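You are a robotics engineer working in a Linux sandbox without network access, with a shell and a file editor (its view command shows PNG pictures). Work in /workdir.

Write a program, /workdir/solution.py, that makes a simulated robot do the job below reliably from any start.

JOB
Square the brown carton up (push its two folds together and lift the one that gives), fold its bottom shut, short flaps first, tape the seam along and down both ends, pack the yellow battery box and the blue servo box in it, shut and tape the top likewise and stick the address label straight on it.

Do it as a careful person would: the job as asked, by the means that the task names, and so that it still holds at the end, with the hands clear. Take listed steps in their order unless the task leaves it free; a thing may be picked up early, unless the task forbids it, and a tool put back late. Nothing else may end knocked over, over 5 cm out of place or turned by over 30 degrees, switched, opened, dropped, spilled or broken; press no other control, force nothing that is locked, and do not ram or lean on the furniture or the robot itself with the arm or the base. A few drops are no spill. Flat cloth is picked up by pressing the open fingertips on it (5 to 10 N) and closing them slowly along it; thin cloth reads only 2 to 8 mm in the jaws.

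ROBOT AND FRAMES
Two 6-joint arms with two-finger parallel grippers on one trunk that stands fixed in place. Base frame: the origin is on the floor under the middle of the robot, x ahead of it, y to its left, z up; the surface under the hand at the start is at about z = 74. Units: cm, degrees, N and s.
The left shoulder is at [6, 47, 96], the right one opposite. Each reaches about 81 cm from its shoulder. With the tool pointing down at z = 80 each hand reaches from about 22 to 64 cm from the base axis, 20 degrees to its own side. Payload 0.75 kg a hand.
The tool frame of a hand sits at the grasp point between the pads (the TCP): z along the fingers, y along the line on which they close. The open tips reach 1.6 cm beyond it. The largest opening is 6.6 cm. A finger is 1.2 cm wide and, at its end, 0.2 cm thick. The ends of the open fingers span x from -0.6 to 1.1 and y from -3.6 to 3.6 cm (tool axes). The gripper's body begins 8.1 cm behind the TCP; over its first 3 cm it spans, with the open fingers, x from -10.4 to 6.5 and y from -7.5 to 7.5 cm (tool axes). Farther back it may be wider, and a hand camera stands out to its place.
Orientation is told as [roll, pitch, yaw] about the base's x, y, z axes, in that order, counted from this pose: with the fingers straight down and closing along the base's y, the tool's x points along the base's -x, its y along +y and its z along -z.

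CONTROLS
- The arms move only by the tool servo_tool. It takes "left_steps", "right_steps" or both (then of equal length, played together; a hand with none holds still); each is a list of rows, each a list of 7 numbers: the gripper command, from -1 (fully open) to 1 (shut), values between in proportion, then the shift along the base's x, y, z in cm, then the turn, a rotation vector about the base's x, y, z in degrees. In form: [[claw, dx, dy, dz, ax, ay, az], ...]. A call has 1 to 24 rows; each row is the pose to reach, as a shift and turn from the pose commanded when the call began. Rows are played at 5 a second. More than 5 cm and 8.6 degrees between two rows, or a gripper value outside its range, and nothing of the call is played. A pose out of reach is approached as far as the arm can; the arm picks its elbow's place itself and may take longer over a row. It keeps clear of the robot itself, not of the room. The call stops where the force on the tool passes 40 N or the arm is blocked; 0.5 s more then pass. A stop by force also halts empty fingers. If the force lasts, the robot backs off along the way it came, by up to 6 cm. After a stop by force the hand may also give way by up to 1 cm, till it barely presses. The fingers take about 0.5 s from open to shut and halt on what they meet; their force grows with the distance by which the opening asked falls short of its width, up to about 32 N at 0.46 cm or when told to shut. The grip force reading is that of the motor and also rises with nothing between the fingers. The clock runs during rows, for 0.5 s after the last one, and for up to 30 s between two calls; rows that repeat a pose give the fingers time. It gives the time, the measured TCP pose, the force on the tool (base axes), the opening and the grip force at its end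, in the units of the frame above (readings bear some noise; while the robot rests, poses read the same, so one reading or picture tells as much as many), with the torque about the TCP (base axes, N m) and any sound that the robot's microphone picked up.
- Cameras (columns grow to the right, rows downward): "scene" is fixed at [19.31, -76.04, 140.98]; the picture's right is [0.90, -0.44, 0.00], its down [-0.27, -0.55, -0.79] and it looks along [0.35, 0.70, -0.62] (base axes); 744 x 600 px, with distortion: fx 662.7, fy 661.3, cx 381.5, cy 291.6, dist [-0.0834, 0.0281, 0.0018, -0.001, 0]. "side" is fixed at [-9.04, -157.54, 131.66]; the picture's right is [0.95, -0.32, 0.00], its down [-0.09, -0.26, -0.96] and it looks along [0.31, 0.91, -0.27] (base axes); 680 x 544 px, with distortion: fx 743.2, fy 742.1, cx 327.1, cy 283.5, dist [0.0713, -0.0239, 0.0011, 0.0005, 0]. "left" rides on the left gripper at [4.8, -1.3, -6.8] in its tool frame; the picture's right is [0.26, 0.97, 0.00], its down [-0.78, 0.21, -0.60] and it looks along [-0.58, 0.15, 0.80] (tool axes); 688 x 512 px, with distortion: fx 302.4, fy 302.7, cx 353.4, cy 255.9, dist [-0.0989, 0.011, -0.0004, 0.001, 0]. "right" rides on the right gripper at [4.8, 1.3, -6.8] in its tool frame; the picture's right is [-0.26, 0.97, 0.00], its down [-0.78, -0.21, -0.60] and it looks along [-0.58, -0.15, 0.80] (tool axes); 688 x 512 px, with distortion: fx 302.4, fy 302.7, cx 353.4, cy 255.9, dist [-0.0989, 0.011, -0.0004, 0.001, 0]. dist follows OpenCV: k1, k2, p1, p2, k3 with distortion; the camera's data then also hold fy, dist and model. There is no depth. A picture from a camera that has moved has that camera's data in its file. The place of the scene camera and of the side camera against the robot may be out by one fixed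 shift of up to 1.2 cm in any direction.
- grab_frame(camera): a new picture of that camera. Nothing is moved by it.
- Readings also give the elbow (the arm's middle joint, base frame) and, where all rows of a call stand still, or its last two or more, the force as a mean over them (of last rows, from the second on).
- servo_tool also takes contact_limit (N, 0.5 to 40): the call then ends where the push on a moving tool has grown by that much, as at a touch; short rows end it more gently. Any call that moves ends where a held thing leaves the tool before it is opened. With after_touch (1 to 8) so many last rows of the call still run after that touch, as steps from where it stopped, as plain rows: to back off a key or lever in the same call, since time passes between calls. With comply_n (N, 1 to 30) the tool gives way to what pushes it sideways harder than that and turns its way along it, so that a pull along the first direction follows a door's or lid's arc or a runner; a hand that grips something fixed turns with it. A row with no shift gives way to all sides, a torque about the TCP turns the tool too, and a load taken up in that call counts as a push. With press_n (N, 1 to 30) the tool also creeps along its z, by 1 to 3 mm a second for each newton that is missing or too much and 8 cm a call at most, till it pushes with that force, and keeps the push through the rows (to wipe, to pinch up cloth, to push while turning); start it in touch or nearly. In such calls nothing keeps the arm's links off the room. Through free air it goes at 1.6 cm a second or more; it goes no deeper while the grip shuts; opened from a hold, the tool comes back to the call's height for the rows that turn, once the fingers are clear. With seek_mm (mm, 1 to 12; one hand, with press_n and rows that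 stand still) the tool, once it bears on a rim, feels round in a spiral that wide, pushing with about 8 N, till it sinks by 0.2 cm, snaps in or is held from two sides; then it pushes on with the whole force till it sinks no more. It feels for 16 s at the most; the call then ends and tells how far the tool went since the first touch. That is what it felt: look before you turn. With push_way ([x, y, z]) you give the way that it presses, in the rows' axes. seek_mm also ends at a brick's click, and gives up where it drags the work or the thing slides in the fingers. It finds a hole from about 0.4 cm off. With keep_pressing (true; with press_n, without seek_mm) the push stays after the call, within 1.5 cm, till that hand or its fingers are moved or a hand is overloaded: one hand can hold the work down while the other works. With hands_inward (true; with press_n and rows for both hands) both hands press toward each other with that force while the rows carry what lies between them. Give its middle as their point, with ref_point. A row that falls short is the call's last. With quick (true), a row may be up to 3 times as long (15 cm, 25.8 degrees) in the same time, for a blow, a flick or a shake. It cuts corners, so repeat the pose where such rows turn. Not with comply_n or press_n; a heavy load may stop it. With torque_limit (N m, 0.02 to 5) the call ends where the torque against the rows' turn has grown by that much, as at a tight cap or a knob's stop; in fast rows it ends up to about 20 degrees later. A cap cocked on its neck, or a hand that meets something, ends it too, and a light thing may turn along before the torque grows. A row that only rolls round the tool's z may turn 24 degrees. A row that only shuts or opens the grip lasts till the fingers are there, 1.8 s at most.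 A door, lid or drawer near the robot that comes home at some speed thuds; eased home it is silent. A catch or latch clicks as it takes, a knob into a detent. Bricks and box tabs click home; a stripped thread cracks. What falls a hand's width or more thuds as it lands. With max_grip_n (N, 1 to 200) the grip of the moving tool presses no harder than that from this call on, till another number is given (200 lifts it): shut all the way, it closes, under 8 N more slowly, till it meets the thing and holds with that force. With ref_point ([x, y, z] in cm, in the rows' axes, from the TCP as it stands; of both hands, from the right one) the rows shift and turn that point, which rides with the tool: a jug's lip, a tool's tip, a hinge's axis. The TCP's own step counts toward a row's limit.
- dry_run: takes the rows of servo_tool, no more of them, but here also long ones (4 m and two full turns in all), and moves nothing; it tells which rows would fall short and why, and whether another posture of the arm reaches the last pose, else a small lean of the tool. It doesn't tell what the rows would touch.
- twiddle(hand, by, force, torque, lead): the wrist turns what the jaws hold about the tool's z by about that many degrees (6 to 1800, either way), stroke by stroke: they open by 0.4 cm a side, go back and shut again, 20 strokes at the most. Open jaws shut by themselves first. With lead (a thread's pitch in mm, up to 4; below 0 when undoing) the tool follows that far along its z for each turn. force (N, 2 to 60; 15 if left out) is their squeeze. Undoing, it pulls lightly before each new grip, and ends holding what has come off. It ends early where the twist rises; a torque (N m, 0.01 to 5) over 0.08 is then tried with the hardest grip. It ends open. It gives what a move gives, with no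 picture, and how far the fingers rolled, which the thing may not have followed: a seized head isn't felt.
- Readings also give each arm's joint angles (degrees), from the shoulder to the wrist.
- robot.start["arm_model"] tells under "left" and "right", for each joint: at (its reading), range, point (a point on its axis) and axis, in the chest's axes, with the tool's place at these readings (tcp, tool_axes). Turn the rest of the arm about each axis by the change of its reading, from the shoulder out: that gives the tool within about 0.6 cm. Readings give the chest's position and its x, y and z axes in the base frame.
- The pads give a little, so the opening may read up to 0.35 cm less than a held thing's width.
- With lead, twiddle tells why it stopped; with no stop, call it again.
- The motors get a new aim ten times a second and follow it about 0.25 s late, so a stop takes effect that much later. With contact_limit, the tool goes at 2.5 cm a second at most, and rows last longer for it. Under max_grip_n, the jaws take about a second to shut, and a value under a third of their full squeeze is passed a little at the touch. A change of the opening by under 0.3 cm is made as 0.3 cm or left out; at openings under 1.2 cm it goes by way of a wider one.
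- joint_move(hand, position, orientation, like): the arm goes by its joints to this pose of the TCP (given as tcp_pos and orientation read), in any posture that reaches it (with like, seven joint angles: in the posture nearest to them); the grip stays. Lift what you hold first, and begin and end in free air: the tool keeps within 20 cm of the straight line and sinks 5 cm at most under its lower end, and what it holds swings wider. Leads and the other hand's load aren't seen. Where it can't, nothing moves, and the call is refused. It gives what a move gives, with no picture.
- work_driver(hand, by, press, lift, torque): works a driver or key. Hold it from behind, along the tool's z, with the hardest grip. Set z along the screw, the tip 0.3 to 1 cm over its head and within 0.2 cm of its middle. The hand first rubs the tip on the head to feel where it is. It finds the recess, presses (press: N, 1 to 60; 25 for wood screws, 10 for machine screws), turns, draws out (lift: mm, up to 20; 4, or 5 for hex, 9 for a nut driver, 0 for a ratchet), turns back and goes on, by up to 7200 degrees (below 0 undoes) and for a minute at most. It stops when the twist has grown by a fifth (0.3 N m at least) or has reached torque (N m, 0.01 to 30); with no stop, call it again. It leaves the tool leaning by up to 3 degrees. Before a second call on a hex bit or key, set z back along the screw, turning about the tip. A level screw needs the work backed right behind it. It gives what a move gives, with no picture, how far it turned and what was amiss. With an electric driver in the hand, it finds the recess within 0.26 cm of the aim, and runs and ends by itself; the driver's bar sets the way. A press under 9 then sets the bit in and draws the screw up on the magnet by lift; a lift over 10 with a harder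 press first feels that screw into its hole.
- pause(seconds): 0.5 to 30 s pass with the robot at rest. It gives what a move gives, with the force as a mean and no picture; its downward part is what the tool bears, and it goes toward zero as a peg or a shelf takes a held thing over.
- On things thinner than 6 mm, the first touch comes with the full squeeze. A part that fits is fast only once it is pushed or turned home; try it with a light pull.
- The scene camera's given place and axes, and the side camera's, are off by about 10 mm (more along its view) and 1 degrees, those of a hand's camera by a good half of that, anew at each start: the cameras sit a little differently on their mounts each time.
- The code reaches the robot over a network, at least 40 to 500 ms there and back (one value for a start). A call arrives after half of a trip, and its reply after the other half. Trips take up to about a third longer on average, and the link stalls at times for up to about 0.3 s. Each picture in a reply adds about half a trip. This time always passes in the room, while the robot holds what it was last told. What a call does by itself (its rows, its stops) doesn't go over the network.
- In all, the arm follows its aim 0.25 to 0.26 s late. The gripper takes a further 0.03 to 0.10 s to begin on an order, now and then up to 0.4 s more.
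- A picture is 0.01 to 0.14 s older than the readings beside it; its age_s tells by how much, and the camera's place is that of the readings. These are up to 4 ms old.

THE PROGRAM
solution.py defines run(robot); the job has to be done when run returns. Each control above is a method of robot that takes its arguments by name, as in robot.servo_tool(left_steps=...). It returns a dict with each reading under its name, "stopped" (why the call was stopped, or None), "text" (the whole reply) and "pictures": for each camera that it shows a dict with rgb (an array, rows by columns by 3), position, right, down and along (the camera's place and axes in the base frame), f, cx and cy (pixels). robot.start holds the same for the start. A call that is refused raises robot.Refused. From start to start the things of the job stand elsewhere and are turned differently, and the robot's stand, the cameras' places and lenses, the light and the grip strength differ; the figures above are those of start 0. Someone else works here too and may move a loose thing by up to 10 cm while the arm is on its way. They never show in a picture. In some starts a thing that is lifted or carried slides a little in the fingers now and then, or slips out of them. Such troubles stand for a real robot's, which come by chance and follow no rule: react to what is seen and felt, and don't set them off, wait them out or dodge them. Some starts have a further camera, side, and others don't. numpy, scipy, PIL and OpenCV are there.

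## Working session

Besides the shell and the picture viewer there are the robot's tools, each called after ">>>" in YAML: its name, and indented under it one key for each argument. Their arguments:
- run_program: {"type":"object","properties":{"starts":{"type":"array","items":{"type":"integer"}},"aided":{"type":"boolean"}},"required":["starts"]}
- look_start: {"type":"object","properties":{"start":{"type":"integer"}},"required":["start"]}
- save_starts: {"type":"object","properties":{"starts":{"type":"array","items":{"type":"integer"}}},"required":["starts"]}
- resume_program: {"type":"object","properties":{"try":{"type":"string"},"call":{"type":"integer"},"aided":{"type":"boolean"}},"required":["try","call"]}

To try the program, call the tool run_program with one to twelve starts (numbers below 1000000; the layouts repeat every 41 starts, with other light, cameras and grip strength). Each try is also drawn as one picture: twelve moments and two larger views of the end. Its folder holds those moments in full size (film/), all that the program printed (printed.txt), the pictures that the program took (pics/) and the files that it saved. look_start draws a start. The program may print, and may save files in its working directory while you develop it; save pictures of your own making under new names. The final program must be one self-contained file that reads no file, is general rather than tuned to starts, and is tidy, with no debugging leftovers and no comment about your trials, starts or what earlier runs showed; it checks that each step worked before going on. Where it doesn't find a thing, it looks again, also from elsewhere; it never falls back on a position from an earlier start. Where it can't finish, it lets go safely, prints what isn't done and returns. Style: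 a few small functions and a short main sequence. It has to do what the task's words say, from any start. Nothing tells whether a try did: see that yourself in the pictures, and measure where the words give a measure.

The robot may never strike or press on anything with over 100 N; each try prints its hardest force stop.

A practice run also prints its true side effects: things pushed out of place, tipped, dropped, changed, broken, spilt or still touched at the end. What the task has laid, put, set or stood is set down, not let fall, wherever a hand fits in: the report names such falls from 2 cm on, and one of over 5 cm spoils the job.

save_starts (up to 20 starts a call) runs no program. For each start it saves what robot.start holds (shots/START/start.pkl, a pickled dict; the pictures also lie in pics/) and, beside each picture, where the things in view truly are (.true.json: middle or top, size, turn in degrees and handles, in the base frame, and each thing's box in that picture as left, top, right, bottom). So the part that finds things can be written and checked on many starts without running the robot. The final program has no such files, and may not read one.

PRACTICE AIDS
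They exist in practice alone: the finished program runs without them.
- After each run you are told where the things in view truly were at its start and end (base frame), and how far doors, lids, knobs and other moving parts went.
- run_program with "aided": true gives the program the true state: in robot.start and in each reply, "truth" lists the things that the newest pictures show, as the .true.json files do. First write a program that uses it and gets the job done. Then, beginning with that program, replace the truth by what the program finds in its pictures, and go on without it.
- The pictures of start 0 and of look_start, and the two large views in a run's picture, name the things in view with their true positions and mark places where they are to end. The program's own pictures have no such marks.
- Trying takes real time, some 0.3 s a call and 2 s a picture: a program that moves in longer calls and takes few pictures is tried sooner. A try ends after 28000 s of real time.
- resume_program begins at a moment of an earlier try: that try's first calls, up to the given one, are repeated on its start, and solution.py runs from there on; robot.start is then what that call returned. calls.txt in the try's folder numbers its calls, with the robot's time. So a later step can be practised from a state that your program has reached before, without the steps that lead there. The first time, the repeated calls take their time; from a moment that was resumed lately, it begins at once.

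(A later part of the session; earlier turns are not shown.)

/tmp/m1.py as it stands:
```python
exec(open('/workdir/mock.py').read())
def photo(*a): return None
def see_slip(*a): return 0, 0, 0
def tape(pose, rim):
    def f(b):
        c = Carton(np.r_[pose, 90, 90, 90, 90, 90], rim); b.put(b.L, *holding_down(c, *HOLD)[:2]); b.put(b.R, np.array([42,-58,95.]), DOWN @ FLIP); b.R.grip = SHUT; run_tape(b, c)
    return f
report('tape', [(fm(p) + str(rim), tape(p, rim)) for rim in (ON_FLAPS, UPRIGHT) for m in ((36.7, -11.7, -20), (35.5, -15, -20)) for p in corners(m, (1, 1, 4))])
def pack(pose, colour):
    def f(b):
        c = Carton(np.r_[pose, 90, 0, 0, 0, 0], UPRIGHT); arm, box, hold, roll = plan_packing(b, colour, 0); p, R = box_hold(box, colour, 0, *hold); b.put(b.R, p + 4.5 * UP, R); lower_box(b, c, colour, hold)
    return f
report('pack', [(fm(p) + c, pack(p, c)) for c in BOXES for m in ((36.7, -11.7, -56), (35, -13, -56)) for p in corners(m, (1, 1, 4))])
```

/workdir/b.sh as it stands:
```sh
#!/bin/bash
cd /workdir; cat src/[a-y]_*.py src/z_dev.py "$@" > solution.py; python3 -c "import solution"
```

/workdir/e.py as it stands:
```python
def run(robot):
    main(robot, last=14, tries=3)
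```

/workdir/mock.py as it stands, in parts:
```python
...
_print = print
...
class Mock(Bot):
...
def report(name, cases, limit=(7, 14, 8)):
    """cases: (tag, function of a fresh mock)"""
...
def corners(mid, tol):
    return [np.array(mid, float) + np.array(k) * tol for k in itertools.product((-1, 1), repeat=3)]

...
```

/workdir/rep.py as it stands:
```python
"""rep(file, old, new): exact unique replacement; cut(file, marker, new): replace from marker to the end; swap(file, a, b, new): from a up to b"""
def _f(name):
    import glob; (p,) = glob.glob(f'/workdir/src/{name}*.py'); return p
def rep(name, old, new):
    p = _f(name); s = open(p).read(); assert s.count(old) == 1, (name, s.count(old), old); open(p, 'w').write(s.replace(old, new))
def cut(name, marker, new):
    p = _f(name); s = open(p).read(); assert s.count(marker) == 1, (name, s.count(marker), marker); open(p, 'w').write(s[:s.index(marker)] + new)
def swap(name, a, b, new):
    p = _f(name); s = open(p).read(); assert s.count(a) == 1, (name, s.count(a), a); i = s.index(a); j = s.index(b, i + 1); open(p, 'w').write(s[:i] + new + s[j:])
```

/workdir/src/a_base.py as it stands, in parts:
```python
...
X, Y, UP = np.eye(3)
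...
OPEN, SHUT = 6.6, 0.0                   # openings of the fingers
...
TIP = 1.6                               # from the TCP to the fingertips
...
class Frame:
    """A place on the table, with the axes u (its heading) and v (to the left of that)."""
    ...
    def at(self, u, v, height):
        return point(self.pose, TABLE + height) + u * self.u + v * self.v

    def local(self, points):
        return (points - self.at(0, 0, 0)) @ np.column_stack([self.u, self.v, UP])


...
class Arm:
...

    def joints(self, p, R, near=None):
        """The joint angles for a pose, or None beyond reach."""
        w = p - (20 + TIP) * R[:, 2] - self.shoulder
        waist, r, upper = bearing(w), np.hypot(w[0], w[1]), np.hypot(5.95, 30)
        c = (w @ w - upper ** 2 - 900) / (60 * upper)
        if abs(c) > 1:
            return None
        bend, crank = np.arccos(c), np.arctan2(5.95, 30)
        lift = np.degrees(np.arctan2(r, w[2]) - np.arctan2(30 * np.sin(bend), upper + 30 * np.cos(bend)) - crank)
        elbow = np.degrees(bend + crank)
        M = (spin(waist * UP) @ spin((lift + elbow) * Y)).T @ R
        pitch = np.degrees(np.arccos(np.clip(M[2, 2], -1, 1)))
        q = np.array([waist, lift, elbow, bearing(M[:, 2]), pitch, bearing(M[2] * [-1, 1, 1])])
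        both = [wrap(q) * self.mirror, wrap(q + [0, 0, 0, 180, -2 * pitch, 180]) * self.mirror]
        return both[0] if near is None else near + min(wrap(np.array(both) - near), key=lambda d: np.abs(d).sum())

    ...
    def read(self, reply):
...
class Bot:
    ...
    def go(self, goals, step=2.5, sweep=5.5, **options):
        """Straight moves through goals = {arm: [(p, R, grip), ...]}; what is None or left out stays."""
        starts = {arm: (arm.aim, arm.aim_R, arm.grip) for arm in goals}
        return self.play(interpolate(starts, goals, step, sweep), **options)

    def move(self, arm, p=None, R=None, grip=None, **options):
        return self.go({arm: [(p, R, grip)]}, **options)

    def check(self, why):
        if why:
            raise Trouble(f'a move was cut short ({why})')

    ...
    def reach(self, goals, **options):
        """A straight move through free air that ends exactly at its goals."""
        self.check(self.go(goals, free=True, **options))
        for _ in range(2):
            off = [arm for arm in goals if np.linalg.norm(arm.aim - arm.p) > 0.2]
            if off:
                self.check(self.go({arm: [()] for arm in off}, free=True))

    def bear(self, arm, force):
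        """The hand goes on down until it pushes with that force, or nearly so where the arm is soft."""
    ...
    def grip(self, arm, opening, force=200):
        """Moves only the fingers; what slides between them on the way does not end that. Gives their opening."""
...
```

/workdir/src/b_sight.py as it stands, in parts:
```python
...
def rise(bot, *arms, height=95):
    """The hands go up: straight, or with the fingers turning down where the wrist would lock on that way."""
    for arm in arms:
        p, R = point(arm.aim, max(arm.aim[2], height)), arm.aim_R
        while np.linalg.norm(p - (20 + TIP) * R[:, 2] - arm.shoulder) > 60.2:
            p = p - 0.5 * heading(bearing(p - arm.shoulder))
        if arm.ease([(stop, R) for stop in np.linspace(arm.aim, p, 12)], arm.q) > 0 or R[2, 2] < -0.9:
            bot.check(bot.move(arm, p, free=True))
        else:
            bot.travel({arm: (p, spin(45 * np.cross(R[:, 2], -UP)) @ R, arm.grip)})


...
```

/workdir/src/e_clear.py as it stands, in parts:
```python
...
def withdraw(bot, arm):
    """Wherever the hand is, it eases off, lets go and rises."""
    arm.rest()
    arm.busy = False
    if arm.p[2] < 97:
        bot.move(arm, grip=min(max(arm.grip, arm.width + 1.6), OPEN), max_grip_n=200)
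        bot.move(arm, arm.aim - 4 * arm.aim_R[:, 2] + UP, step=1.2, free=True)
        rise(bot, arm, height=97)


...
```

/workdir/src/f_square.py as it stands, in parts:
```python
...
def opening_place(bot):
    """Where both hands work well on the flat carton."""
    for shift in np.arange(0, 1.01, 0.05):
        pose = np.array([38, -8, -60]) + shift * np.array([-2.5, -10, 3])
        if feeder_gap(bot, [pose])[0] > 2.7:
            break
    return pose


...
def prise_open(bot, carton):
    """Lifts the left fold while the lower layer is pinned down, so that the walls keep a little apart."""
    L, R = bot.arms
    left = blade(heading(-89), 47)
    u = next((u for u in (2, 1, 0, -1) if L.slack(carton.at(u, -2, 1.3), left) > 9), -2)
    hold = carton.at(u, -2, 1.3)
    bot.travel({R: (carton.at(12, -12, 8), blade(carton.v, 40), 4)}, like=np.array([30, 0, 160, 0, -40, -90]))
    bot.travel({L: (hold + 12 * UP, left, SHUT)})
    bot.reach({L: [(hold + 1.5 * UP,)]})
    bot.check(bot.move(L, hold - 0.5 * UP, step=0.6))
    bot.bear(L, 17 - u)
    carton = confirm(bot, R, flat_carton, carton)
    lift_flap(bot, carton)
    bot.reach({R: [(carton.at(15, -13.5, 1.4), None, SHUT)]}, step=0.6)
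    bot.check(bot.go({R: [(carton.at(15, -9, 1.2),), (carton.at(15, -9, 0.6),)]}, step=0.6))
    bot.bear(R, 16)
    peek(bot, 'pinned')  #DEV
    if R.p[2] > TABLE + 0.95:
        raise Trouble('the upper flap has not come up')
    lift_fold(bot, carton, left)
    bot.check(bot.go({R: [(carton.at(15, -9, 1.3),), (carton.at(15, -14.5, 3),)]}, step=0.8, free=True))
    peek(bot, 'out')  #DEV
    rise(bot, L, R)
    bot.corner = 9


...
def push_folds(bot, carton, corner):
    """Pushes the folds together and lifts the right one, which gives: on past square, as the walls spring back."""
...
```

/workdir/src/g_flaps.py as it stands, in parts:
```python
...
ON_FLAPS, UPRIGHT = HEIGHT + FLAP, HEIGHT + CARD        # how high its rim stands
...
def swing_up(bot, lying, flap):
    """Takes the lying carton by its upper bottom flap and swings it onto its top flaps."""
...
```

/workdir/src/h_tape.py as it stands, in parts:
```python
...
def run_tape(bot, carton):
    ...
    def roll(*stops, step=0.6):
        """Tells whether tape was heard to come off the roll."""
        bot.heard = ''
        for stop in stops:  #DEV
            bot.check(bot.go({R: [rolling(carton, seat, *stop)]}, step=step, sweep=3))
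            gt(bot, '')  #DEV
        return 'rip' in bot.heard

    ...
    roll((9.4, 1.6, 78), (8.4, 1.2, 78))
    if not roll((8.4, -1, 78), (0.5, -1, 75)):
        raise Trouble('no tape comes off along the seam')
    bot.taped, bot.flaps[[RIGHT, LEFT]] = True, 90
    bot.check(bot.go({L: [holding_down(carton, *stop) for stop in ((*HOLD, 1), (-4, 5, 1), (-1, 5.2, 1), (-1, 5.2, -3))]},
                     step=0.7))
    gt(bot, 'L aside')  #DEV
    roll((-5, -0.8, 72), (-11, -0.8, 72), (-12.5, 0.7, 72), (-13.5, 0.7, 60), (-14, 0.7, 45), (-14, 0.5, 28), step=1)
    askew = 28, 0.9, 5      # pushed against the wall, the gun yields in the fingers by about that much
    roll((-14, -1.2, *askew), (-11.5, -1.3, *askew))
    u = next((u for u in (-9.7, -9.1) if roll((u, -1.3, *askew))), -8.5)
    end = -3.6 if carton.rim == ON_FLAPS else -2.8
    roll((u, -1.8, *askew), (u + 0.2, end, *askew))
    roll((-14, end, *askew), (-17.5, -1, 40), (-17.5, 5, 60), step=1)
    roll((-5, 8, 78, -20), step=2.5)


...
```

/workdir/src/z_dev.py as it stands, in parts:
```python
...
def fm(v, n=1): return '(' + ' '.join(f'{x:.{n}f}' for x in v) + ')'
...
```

View /workdir/v/a.png

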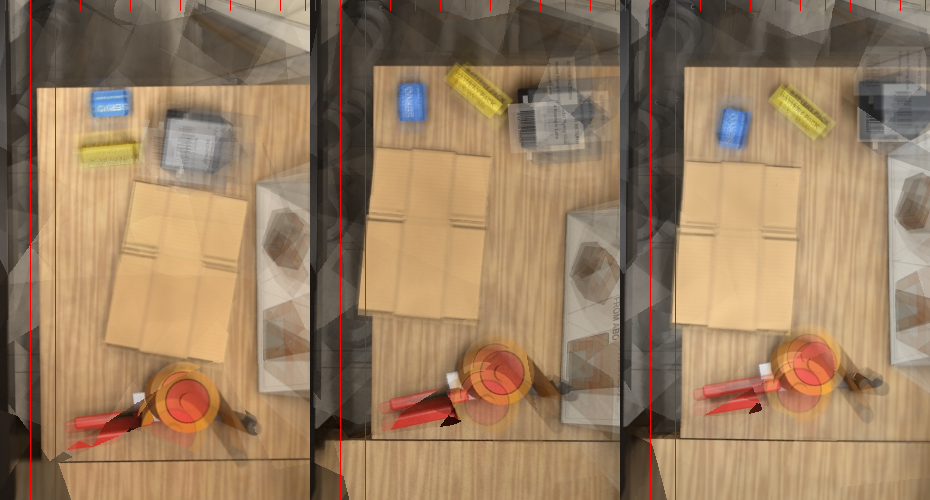

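```bash
cd /workdir && cat > /tmp/ed.py <<'EOF'
exec(open('/workdir/rep.py').read())
rep('a_', '''    def joints(self, p, R, near=None):
        """The joint angles for a pose, or None beyond reach."""
        w = p - (20 + TIP) * R[:, 2] - self.shoulder
''', '''    def wrist(self, p, R):
        """Where the wrist is at a pose, from the shoulder."""
        return p - (20 + TIP) * R[:, 2] - self.shoulder

    def joints(self, p, R, near=None):
        """The joint angles for a pose, or None beyond reach."""
        w = self.wrist(p, R)
''')
rep('b_', "np.linalg.norm(p - (20 + TIP) * R[:, 2] - arm.shoulder) > 60.2", "np.linalg.norm(arm.wrist(p, R)) > 60.2")
rep('e_', "        bot.move(arm, arm.aim - 4 * arm.aim_R[:, 2] + UP, step=1.2, free=True)\n",
"""        backs = [arm.aim - back * arm.aim_R[:, 2] + UP for back in range(4, -1, -1)]
        bot.move(arm, max(backs, key=lambda p: min(np.linalg.norm(arm.wrist(p, arm.aim_R)), 16.5)), step=1.2, free=True)
""")
rep('f_', "pose = np.array([38, -8, -60]) + shift * np.array([-2.5, -10, 3])", "pose = np.array([38, -8, -60]) + shift * np.array([-3, -9, 3 + 16 * shift])")
rep('f_', "bot.reach({R: [(carton.at(15, -13.5, 1.4), None, SHUT)]}, step=0.6)", "bot.reach({R: [(carton.at(15, -13, 1.4), None, SHUT)]}, step=0.6)")
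rep('f_', "bot.bear(R, 16)", "bot.bear(R, 14)")
rep('f_', "    bot.check(bot.go({R: [(carton.at(15, -9, 1.3),), (carton.at(15, -14.5, 3),)]}, step=0.8, free=True))\n",
"""    bot.check(bot.move(R, carton.at(15, -9.3, 1.6), step=0.8))
    bot.grip(R, 1.5)
    bot.check(bot.move(R, carton.at(15, -13.7, 2.8), step=0.8, free=True))
""")
swap('h_', "    askew = 28, 0.9, 5", "    roll((-5, 8, 78, -20)", '''    roll((-14, -1.2, 28, 0.9, 5), (-11.5, -1.3, 28, 0.9, 5))
    for u, *askew in ((-9.7, 0.9, 5), (-9.1, 0.9, 5), (-9.1, 2.5, 16), (-8.5, 1.7, 11)):
        if roll((u, -1.3, 28, *askew)):     # pushed against the wall, the gun gives sideways in the fingers
            break
    end = -3.6 if carton.rim == ON_FLAPS else -2.7
    roll((u, -1.8, 28, *askew), (u + 0.2, end, 28, *askew))
    roll((-14, end, 28, *askew), (-17.5, -1, 40), (-17.5, 5, 60), step=1)
''')
EOF
python3 /tmp/ed.py && cat >> /tmp/m1.py <<'EOF'
class Deaf(Mock):
    def play(s, paths, **o):
        Mock.play(s, paths, **o)
        if Frame(s.c).local(s.R.aim)[0] < -22: s.heard = ''
def tape2(pose, rim):
    def f(b):
        b.__class__ = Deaf; b.c = pose; tape(pose, rim)(b)
    return f
report('tape deaf', [(fm(p) + str(rim), tape2(p, rim)) for rim in (ON_FLAPS, UPRIGHT) for m in ((36.7, -11.7, -20), (35.5, -15, -20)) for p in corners(m, (1, 1, 4))])
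def prise(lab, d):
    def f(b):
        b.places['label'] = np.array(lab, float); c = Frame(opening_place(b) + 0.5 * X + d); b.bear = lambda a, F: None; b.feel = lambda a, p: 0 * UP; prise_open(b, c)
    return f
def push(lab, d):
    def f(b):
        b.places['label'] = np.array(lab, float); c = Frame(opening_place(b) + 0.5 * X + d); push_folds(b, c, 8)
    return f
def swing(lab, d):
    def f(b):
        b.places['label'] = np.array(lab, float); c = Frame(opening_place(b) + 0.5 * X + d); b.corner = 85; swing_up(b, c, -25)
    return f
for lab in ((49, 1.9, -97.2), (55.5, -1, -88)):
    _print(opening_place(Mock(lab)))
    for g in (prise, push, swing): report(g.__name__, [(fm(d), g(lab, d)) for d in corners((0, 0, 0), (1.2, 1.4, 4))])
EOF
python3 /tmp/m1.py 2>&1 | cut -c1-220; ./b.sh e.py
```

```text
## tape
## pack
## tape deaf
[ 35.75 -14.75 -48.75]
## prise
   prise_open:1155 l slack 7 @(1.2 -1.4 4.0) q(60 63 54 41 30 30)
   lift_flap:1117 r guard 2 @(-1.2 1.4 -4.0) q(27 16 161 -11 -47 -89)
   lift_flap:1122 r guard 1 @(-1.2 -1.4 -4.0) q(16 22 164 -20 -55 -93)
   prise_open:1159 r guard 1 @(-1.2 -1.4 -4.0) q(15 23 164 -21 -56 -93)
   lift_fold:1134 l guard 2 @(-1.2 -1.4 4.0) q(67 43 84 50 19 26)
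   lift_fold:1136 l guard 1 @(-1.2 -1.4 4.0) q(68 43 85 53 18 23)
   lift_fold:1138 l guard 2 @(-1.2 -1.4 4.0) q(67 48 82 59 17 16)
   lift_fold:1142 l guard 0 @(-1.2 -1.4 4.0) q(68 44 88 64 16 12)
   prise_open:1168 r guard 2 @(-1.2 -1.4 -4.0) q(2 26 162 -31 -57 -96)
   prise_open:1170 l guard 0 @(-1.2 -1.4 4.0) q(68 43 88 62 16 13)
   prise_open:1170 r guard 2 @(-1.2 -1.4 -4.0) q(2 24 163 -32 -56 -95)
## push
   meet_folds:1184 l guard 1 @(-1.2 -1.4 4.0) q(64 39 100 106 18 -123)
   meet_folds:1185 l guard 2 @(-1.2 -1.4 4.0) q(63 45 96 110 19 -127)
   push_folds:1208 l q5 13 @(-1.2 -1.4 4.0) q(69 11 121 82 13 -94) | guard -1 @(-1.2 -1.4 4.0) q(65 39 106 122 19 -138)
   push_folds:1215 l q5 13 @(-1.2 -1.4 4.0) q(69 10 120 78 13 -90)
## swing
   swing_up:1334 r step 9 @(-1.2 1.4 -4.0) q(58 -11 141 -75 16 -1)
   swing_up:1337 r slack -2 @(1.2 -1.4 4.0) q(54 55 14 -16 115 -76)
[ 36.8  -11.6  -56.24]
## prise
   lift_flap:1117 r guard 2 @(-1.2 1.4 -4.0) q(47 18 158 18 -46 -92)
   lift_flap:1122 r guard 1 @(-1.2 -1.4 -4.0) q(40 22 163 10 -55 -89)
   prise_open:1159 r guard 1 @(-1.2 -1.4 -4.0) q(39 22 163 9 -55 -89)
   prise_open:1160 r guard 2 @(-1.2 -1.4 -4.0) q(28 32 162 -2 -64 -90)
   lift_fold:1142 l guard 2 @(-1.2 -1.4 4.0) q(64 39 98 81 17 -10)
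   prise_open:1168 r guard 1 @(-1.2 -1.4 -4.0) q(28 27 165 -2 -62 -90)
   prise_open:1170 l guard 2 @(-1.2 -1.4 4.0) q(64 39 98 79 17 -7)
   prise_open:1170 r q5 12 @(-1.2 1.4 4.0) q(23 -22 154 -88 -12 -12)
## push
   push_folds:1208 l guard 1 @(-1.2 -1.4 4.0) q(59 32 116 120 24 -142)
## swing
   swing_up:1334 r step 9 @(-1.2 1.4 4.0) q(60 -6 137 -82 17 7)
```

```bash
cd /workdir; ls; cat e.py; cat b.sh; wc -l src/*; cat /tmp/m1.py
```

```text
b.sh
ba.py
ba2.py
ba3.py
cam.py
crop.py
dev.py
e.py
e_flip.py
fit.py
gun.py
k2.py
k3.py
kin.py
l.sh
lay.py
lay2.py
lib.py
m.sh
mock.py
mont.py
o.py
off.py
old
pick_survey.py
pics
rep.py
runs
s.py
shots
solution.py
src
start0
summ.py
t.py
t10.py
t2.py
t3.py
t4.py
t5.py
t6.py
t7.py
t8.py
t9.py
tp.py
v
def run(robot):
    main(robot, last=14, tries=3)
#!/bin/bash
cd /workdir; cat src/[a-y]_*.py src/z_dev.py "$@" > solution.py; python3 -c "import solution"
   380 src/a_base.py
   215 src/b_sight.py
   115 src/c_fit.py
   106 src/d_things.py
   219 src/e_clear.py
   196 src/f_square.py
   293 src/g_flaps.py
   150 src/h_tape.py
   131 src/i_pack.py
   113 src/j_label.py
    48 src/k_main.py
   141 src/z_dev.py
  2107 total
exec(open('/workdir/mock.py').read())
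def photo(*a): return None
def see_slip(*a): return 0, 0, 0
def tape(pose, rim):
    def f(b):
        c = Carton(np.r_[pose, 90, 90, 90, 90, 90], rim); b.put(b.L, *holding_down(c, *HOLD)[:2]); b.put(b.R, np.array([42,-58,95.]), DOWN @ FLIP); b.R.grip = SHUT; run_tape(b, c)
    return f
report('tape', [(fm(p) + str(rim), tape(p, rim)) for rim in (ON_FLAPS, UPRIGHT) for m in ((36.7, -11.7, -20), (35.5, -15, -20)) for p in corners(m, (1, 1, 4))])
def pack(pose, colour):
    def f(b):
        c = Carton(np.r_[pose, 90, 0, 0, 0, 0], UPRIGHT); arm, box, hold, roll = plan_packing(b, colour, 0); p, R = box_hold(box, colour, 0, *hold); b.put(b.R, p + 4.5 * UP, R); lower_box(b, c, colour, hold)
    return f
report('pack', [(fm(p) + c, pack(p, c)) for c in BOXES for m in ((36.7, -11.7, -56), (35, -13, -56)) for p in corners(m, (1, 1, 4))])
class Deaf(Mock):
    def play(s, paths, **o):
        Mock.play(s, paths, **o)
        if Frame(s.c).local(s.R.aim)[0] < -22: s.heard = ''
def tape2(pose, rim):
    def f(b):
        b.__class__ = Deaf; b.c = pose; tape(pose, rim)(b)
    return f
report('tape deaf', [(fm(p) + str(rim), tape2(p, rim)) for rim in (ON_FLAPS, UPRIGHT) for m in ((36.7, -11.7, -20), (35.5, -15, -20)) for p in corners(m, (1, 1, 4))])
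def prise(lab, d):
    def f(b):
        b.places['label'] = np.array(lab, float); c = Frame(opening_place(b) + 0.5 * X + d); b.bear = lambda a, F: None; b.feel = lambda a, p: 0 * UP; prise_open(b, c)
    return f
def push(lab, d):
    def f(b):
        b.places['label'] = np.array(lab, float); c = Frame(opening_place(b) + 0.5 * X + d); push_folds(b, c, 8)
    return f
def swing(lab, d):
    def f(b):
        b.places['label'] = np.array(lab, float); c = Frame(opening_place(b) + 0.5 * X + d); b.corner = 85; swing_up(b, c, -25)
    return f
for lab in ((49, 1.9, -97.2), (55.5, -1, -88)):
    _print(opening_place(Mock(lab)))
    for g in (prise, push, swing): report(g.__name__, [(fm(d), g(lab, d)) for d in corners((0, 0, 0), (1.2, 1.4, 4))])
```

```bash
cd /workdir; cat src/f_square.py
```

```text
# ---------------------------------------------------------------- squaring the carton up

MOUTH = HEIGHT / 2 + FLAP       # from the carton's middle to the ends of its long flaps


def feeder_corners(bot, pose):
    """Where the corners of the label and its feeder are, seen from a pose."""
    return Frame(pose).local(placed(FEEDER[:2], bot.places['label'][None]).reshape(-1, 3))[:, :2]


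def feeder_gap(bot, poses):
    """How far the label and its feeder keep from the far side and the left end of the flat carton at each pose."""
    return np.array([(feeder_corners(bot, pose) * [-1, 1] - (LENGTH / 2, MOUTH)).max(1).min() for pose in poses])


def opening_place(bot):
    """Where both hands work well on the flat carton."""
    for shift in np.arange(0, 1.01, 0.05):
        pose = np.array([38, -8, -60]) + shift * np.array([-3, -9, 3 + 16 * shift])
        if feeder_gap(bot, [pose])[0] > 2.7:
            break
    return pose


def see_lying(bot):
    """Looks at the lying carton and notes its corner angle. Gives its frame and the angle of its nearest flap."""
    guess, corner = Frame(bot.places['carton']), bot.corner
    make_way(bot, bot.R)
    views = look(bot, bot.R, guess.at(7 * cos(corner), 0, 7 * sin(corner)), 30 + 4 * sin(corner),
                 0.2 * guess.v - (0.6 + corner / 130) * guess.u - UP, 0.6 * guess.v - UP)
    shapes = sorted(((2, 0), (2, -25), (10, -25), (30, -25), (55, -25), (82, -25)), key=lambda s: abs(s[0] - corner))
    for reach, likely in ((2, shapes[:2]), (5, shapes)):
        fits = [fit(views, lying_carton, (*guess.pose, a, flap), (reach, reach, 2 * reach, 2 + a / 12, 2 - flap / 3),
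                    1500 * reach) for a, flap in likely]
        print('   fits', *[f'{x} {s:.2f}' for x, s in fits])  #DEV
        x, score = max(fits, key=lambda f: f[1])
        tr(bot, 'seen')  #DEV
        if score > 0.7 - reach / 50:
            bot.places['carton'], bot.corner = x[:3], x[3]
            return Frame(x[:3]), x[4]
    carton, bot.corner = locate(bot, 'carton'), 2
    return carton, 0


def drag_carton(bot, carton, goal):
    """Two fingertips draw the flat carton over the table and turn it, keeping it off the feeder."""
    arm, t = bot.R, np.linspace(0, 1, 37)[:, None]
    stir = 360 * t * np.ceil(abs(goal[2] - carton.pose[2]) / 27)        # it follows a turn only while it slides
    circles = 2 * (cos(stir) - 1) * heading(35) + 2 * sin(stir) * heading(125)
    paths = [carton.pose + t * (goal - carton.pose) + circles - k * sin(180 * t) * [0.5, 1, 0] for k in range(7)]
    path = max(paths, key=lambda poses: min(feeder_gap(bot, poses[6:]).min(), 1.5))
    stops = [(Frame(pose).at(12, 0, 0.2), turn(UP, pose[2] + 90) @ DOWN) for pose in path]
    p, R = stops[0]
    make_way(bot, arm)
    bot.travel({arm: (p + 12 * UP, R, OPEN)})
    bot.reach({arm: [(p + 2.5 * UP,)]})
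    bot.check(bot.move(arm, p, step=0.7))
    peek(bot, 'pressed')  #DEV
    bot.check(bot.go({arm: stops}, step=1, sweep=3))
    peek(bot, 'dragged')  #DEV
    bot.check(bot.move(arm, arm.aim + 4 * UP, step=1, free=True))
    bot.places['carton'] = goal


def blade(way, dip):
    """Tool axes with the fingers pointing that way and dipped below the level, one finger under the other."""
    return tool(cos(dip) * way - sin(dip) * UP, -UP)


def lift_flap(bot, carton):
    """A right fingertip gets under the upper layer's near flap and bends it up."""
    arm, R = bot.R, blade(carton.v, 46)
    middle = R @ [0, -2, 0]         # from the lower fingertip to between the fingers
    middle = middle + bot.feel(arm, carton.at(12, -MOUTH - 0.9, 0.2) + middle)

    def at_edge(angle, lead):
        edge = carton.at(12, -HEIGHT / 2 - FLAP * cos(angle), 0.85 + FLAP * sin(angle))
        return edge + R @ [0, -lead, 0.6] + middle,

    bot.check(bot.go({arm: [(carton.at(12, -MOUTH - 0.6, 0.6) + middle,), at_edge(0, 0.25)]}, step=0.3))
    peek(bot, 'at edge')  #DEV
    for angles in ([5, 10, 15], [20, 25, 30], [35, 40, 45], [50, 55]):  #DEV
        bot.check(bot.go({arm: [at_edge(a, 1.1) for a in angles]}, step=0.5))
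        peek(bot, f'flap {angles[-1]}')  #DEV
    bot.check(bot.go({arm: [at_edge(a, 0) for a in (45, 30, 15)] + [(carton.at(12, -14, 2.5) + middle,)]}, step=1))
    peek(bot, 'flap off')  #DEV


def lift_fold(bot, carton, R):
    """A left fingertip gets under the left fold, swings it up and lets it down again."""
    arm = bot.L

    def under(angle, radius):
        return carton.at(LENGTH / 2 - radius * cos(angle), -3, radius * sin(angle)) + middle,

    middle = R @ [0, -OPEN / 2 - 0.3, 0]
    bot.check(bot.go({arm: [(arm.aim + 5 * UP,), (under(0, 21.8)[0] + 4 * UP, R, OPEN)]}, free=True))
    middle = middle + bot.feel(arm, *under(0, 21.8))
    bot.reach({arm: [under(0.7, 21.4)]}, step=0.3)
    peek(bot, 'ready')  #DEV
    bot.check(bot.go({arm: [under(0.8, 19.6), under(3, 18.9)]}, step=0.4))
    peek(bot, 'under')  #DEV
    bot.check(bot.go({arm: [under(a, 18.9) for a in range(5, 36, 5)]}, step=0.8))
    peek(bot, 'lifted')  #DEV
    bot.check(bot.go({arm: [under(a, 19) for a in range(30, 0, -5)] + [under(3, 23)]}, step=1.2))
    peek(bot, 'lowered')  #DEV


def prise_open(bot, carton):
    """Lifts the left fold while the lower layer is pinned down, so that the walls keep a little apart."""
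    L, R = bot.arms
    left = blade(heading(-89), 47)
    u = next((u for u in (2, 1, 0, -1) if L.slack(carton.at(u, -2, 1.3), left) > 9), -2)
    hold = carton.at(u, -2, 1.3)
    bot.travel({R: (carton.at(12, -12, 8), blade(carton.v, 40), 4)}, like=np.array([30, 0, 160, 0, -40, -90]))
    bot.travel({L: (hold + 12 * UP, left, SHUT)})
    bot.reach({L: [(hold + 1.5 * UP,)]})
    bot.check(bot.move(L, hold - 0.5 * UP, step=0.6))
    bot.bear(L, 17 - u)
    carton = confirm(bot, R, flat_carton, carton)
    lift_flap(bot, carton)
    bot.reach({R: [(carton.at(15, -13, 1.4), None, SHUT)]}, step=0.6)
    bot.check(bot.go({R: [(carton.at(15, -9, 1.2),), (carton.at(15, -9, 0.6),)]}, step=0.6))
    bot.bear(R, 14)
    peek(bot, 'pinned')  #DEV
    if R.p[2] > TABLE + 0.95:
        raise Trouble('the upper flap has not come up')
    lift_fold(bot, carton, left)
    bot.check(bot.move(R, carton.at(15, -9.3, 1.6), step=0.8))
    bot.grip(R, 1.5)
    bot.check(bot.move(R, carton.at(15, -13.7, 2.8), step=0.8, free=True))
    peek(bot, 'out')  #DEV
    rise(bot, L, R)
    bot.corner = 9


def right_fold(carton, angle, u, up):
    """A point near the outer edge of the right fold when the carton's corners have this angle."""
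    return carton.at(LENGTH / 2 + WIDTH * cos(angle) + u, -0.5, CARD + WIDTH * sin(angle) + up)


def meet_folds(bot, carton, p, R):
    """The left fingertips come to the left fold, and the right hand to this pose. Gives the left hand's way out."""
    left = slant(heading(-87), 42)
    stop = carton.at(-LENGTH / 2 - 0.3, -0.5, extent(left, SHUT, -UP) + 0.2)
    bot.travel({bot.L: (stop - 3 * carton.u + 13 * UP, left, SHUT), bot.R: (point(p, max(p[2] + 6, 86)), R, OPEN)})
    bot.reach({bot.L: [(stop - 2 * carton.u + UP,), (stop - 1.2 * carton.u,)], bot.R: [(p + 2 * UP,), (p,)]}, step=1.2)
    bot.check(bot.move(bot.L, stop, step=0.4))
    return {bot.L: [(stop - 5 * carton.u + 2 * UP,), (stop - 12 * carton.u + 15 * UP,)]}


def push_folds(bot, carton, corner):
    """Pushes the folds together and lifts the right one, which gives: on past square, as the walls spring back."""
    def behind(angle, push, press):
        lean = np.interp(angle, (15, 60, 95, 125), (12, 0, -25, -41))
        R, depth = turn(carton.v, lean) @ upright, min(0.9, angle / 10)
        edge = right_fold(carton, angle, CARD + depth * sin(18 - lean) - push, -depth * cos(18 - lean) - press)
        return edge - R @ FINGER[int(R[:, 0] @ carton.u < 0)], R

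    def pushing(angles):
        return {bot.R: [behind(a, np.interp(a, (10, 40, 80, 95), (1.6, 1.1, 0.9, 0.5)), np.interp(a, (10, 30), (0, 0.6)))
                        for a in angles if a > corner]}

    upright = bot.R.easier(carton.at(15, 0, 8), tool(-UP, carton.v))
    away = meet_folds(bot, carton, *behind(corner, -1.5, 0))
    bot.check(bot.go({bot.R: [behind(corner, 1.2, 0)]}, step=0.4))
    peek(bot, 'closed in')  #DEV
    for angles in ([15, 20, 30], [40, 50, 60], [70, 80], [90, 97]):  #DEV
        bot.check(bot.go(pushing(angles), step=0.7))
        peek(bot, f'at {angles[-1]}')  #DEV
    bot.check(bot.go(away))
    peek(bot, 'L away')  #DEV
    for angles in ([105, 115], [125], [130], [135]):  #DEV
        bot.check(bot.go(pushing(angles), step=0.7))
        peek(bot, f'at {angles[-1]}')  #DEV
    bot.check(bot.go({bot.R: [behind(a, 0, np.interp(a, (80, 130), (-2.5, 0))) for a in range(130, 79, -10)]}, step=1))
    peek(bot, 'back')  #DEV
    rise(bot, *bot.arms, height=96)
    bot.corner = 85


def square_up(bot):
    for _ in range(9):
        carton, goal = see_lying(bot)[0], opening_place(bot)
        if bot.corner > 66:
            return
        if bot.corner > 5:
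            push_folds(bot, carton, bot.corner)
        elif np.all(np.abs(carton.pose - goal - 0.5 * X) < (1.5, 1.7, 4.5)) and feeder_gap(bot, [carton.pose])[0] > 1.5:
            prise_open(bot, carton)
        else:
            drag_carton(bot, carton, goal)
        ck(bot, 'mid')  #DEV
    raise Trouble('the carton does not open')
```

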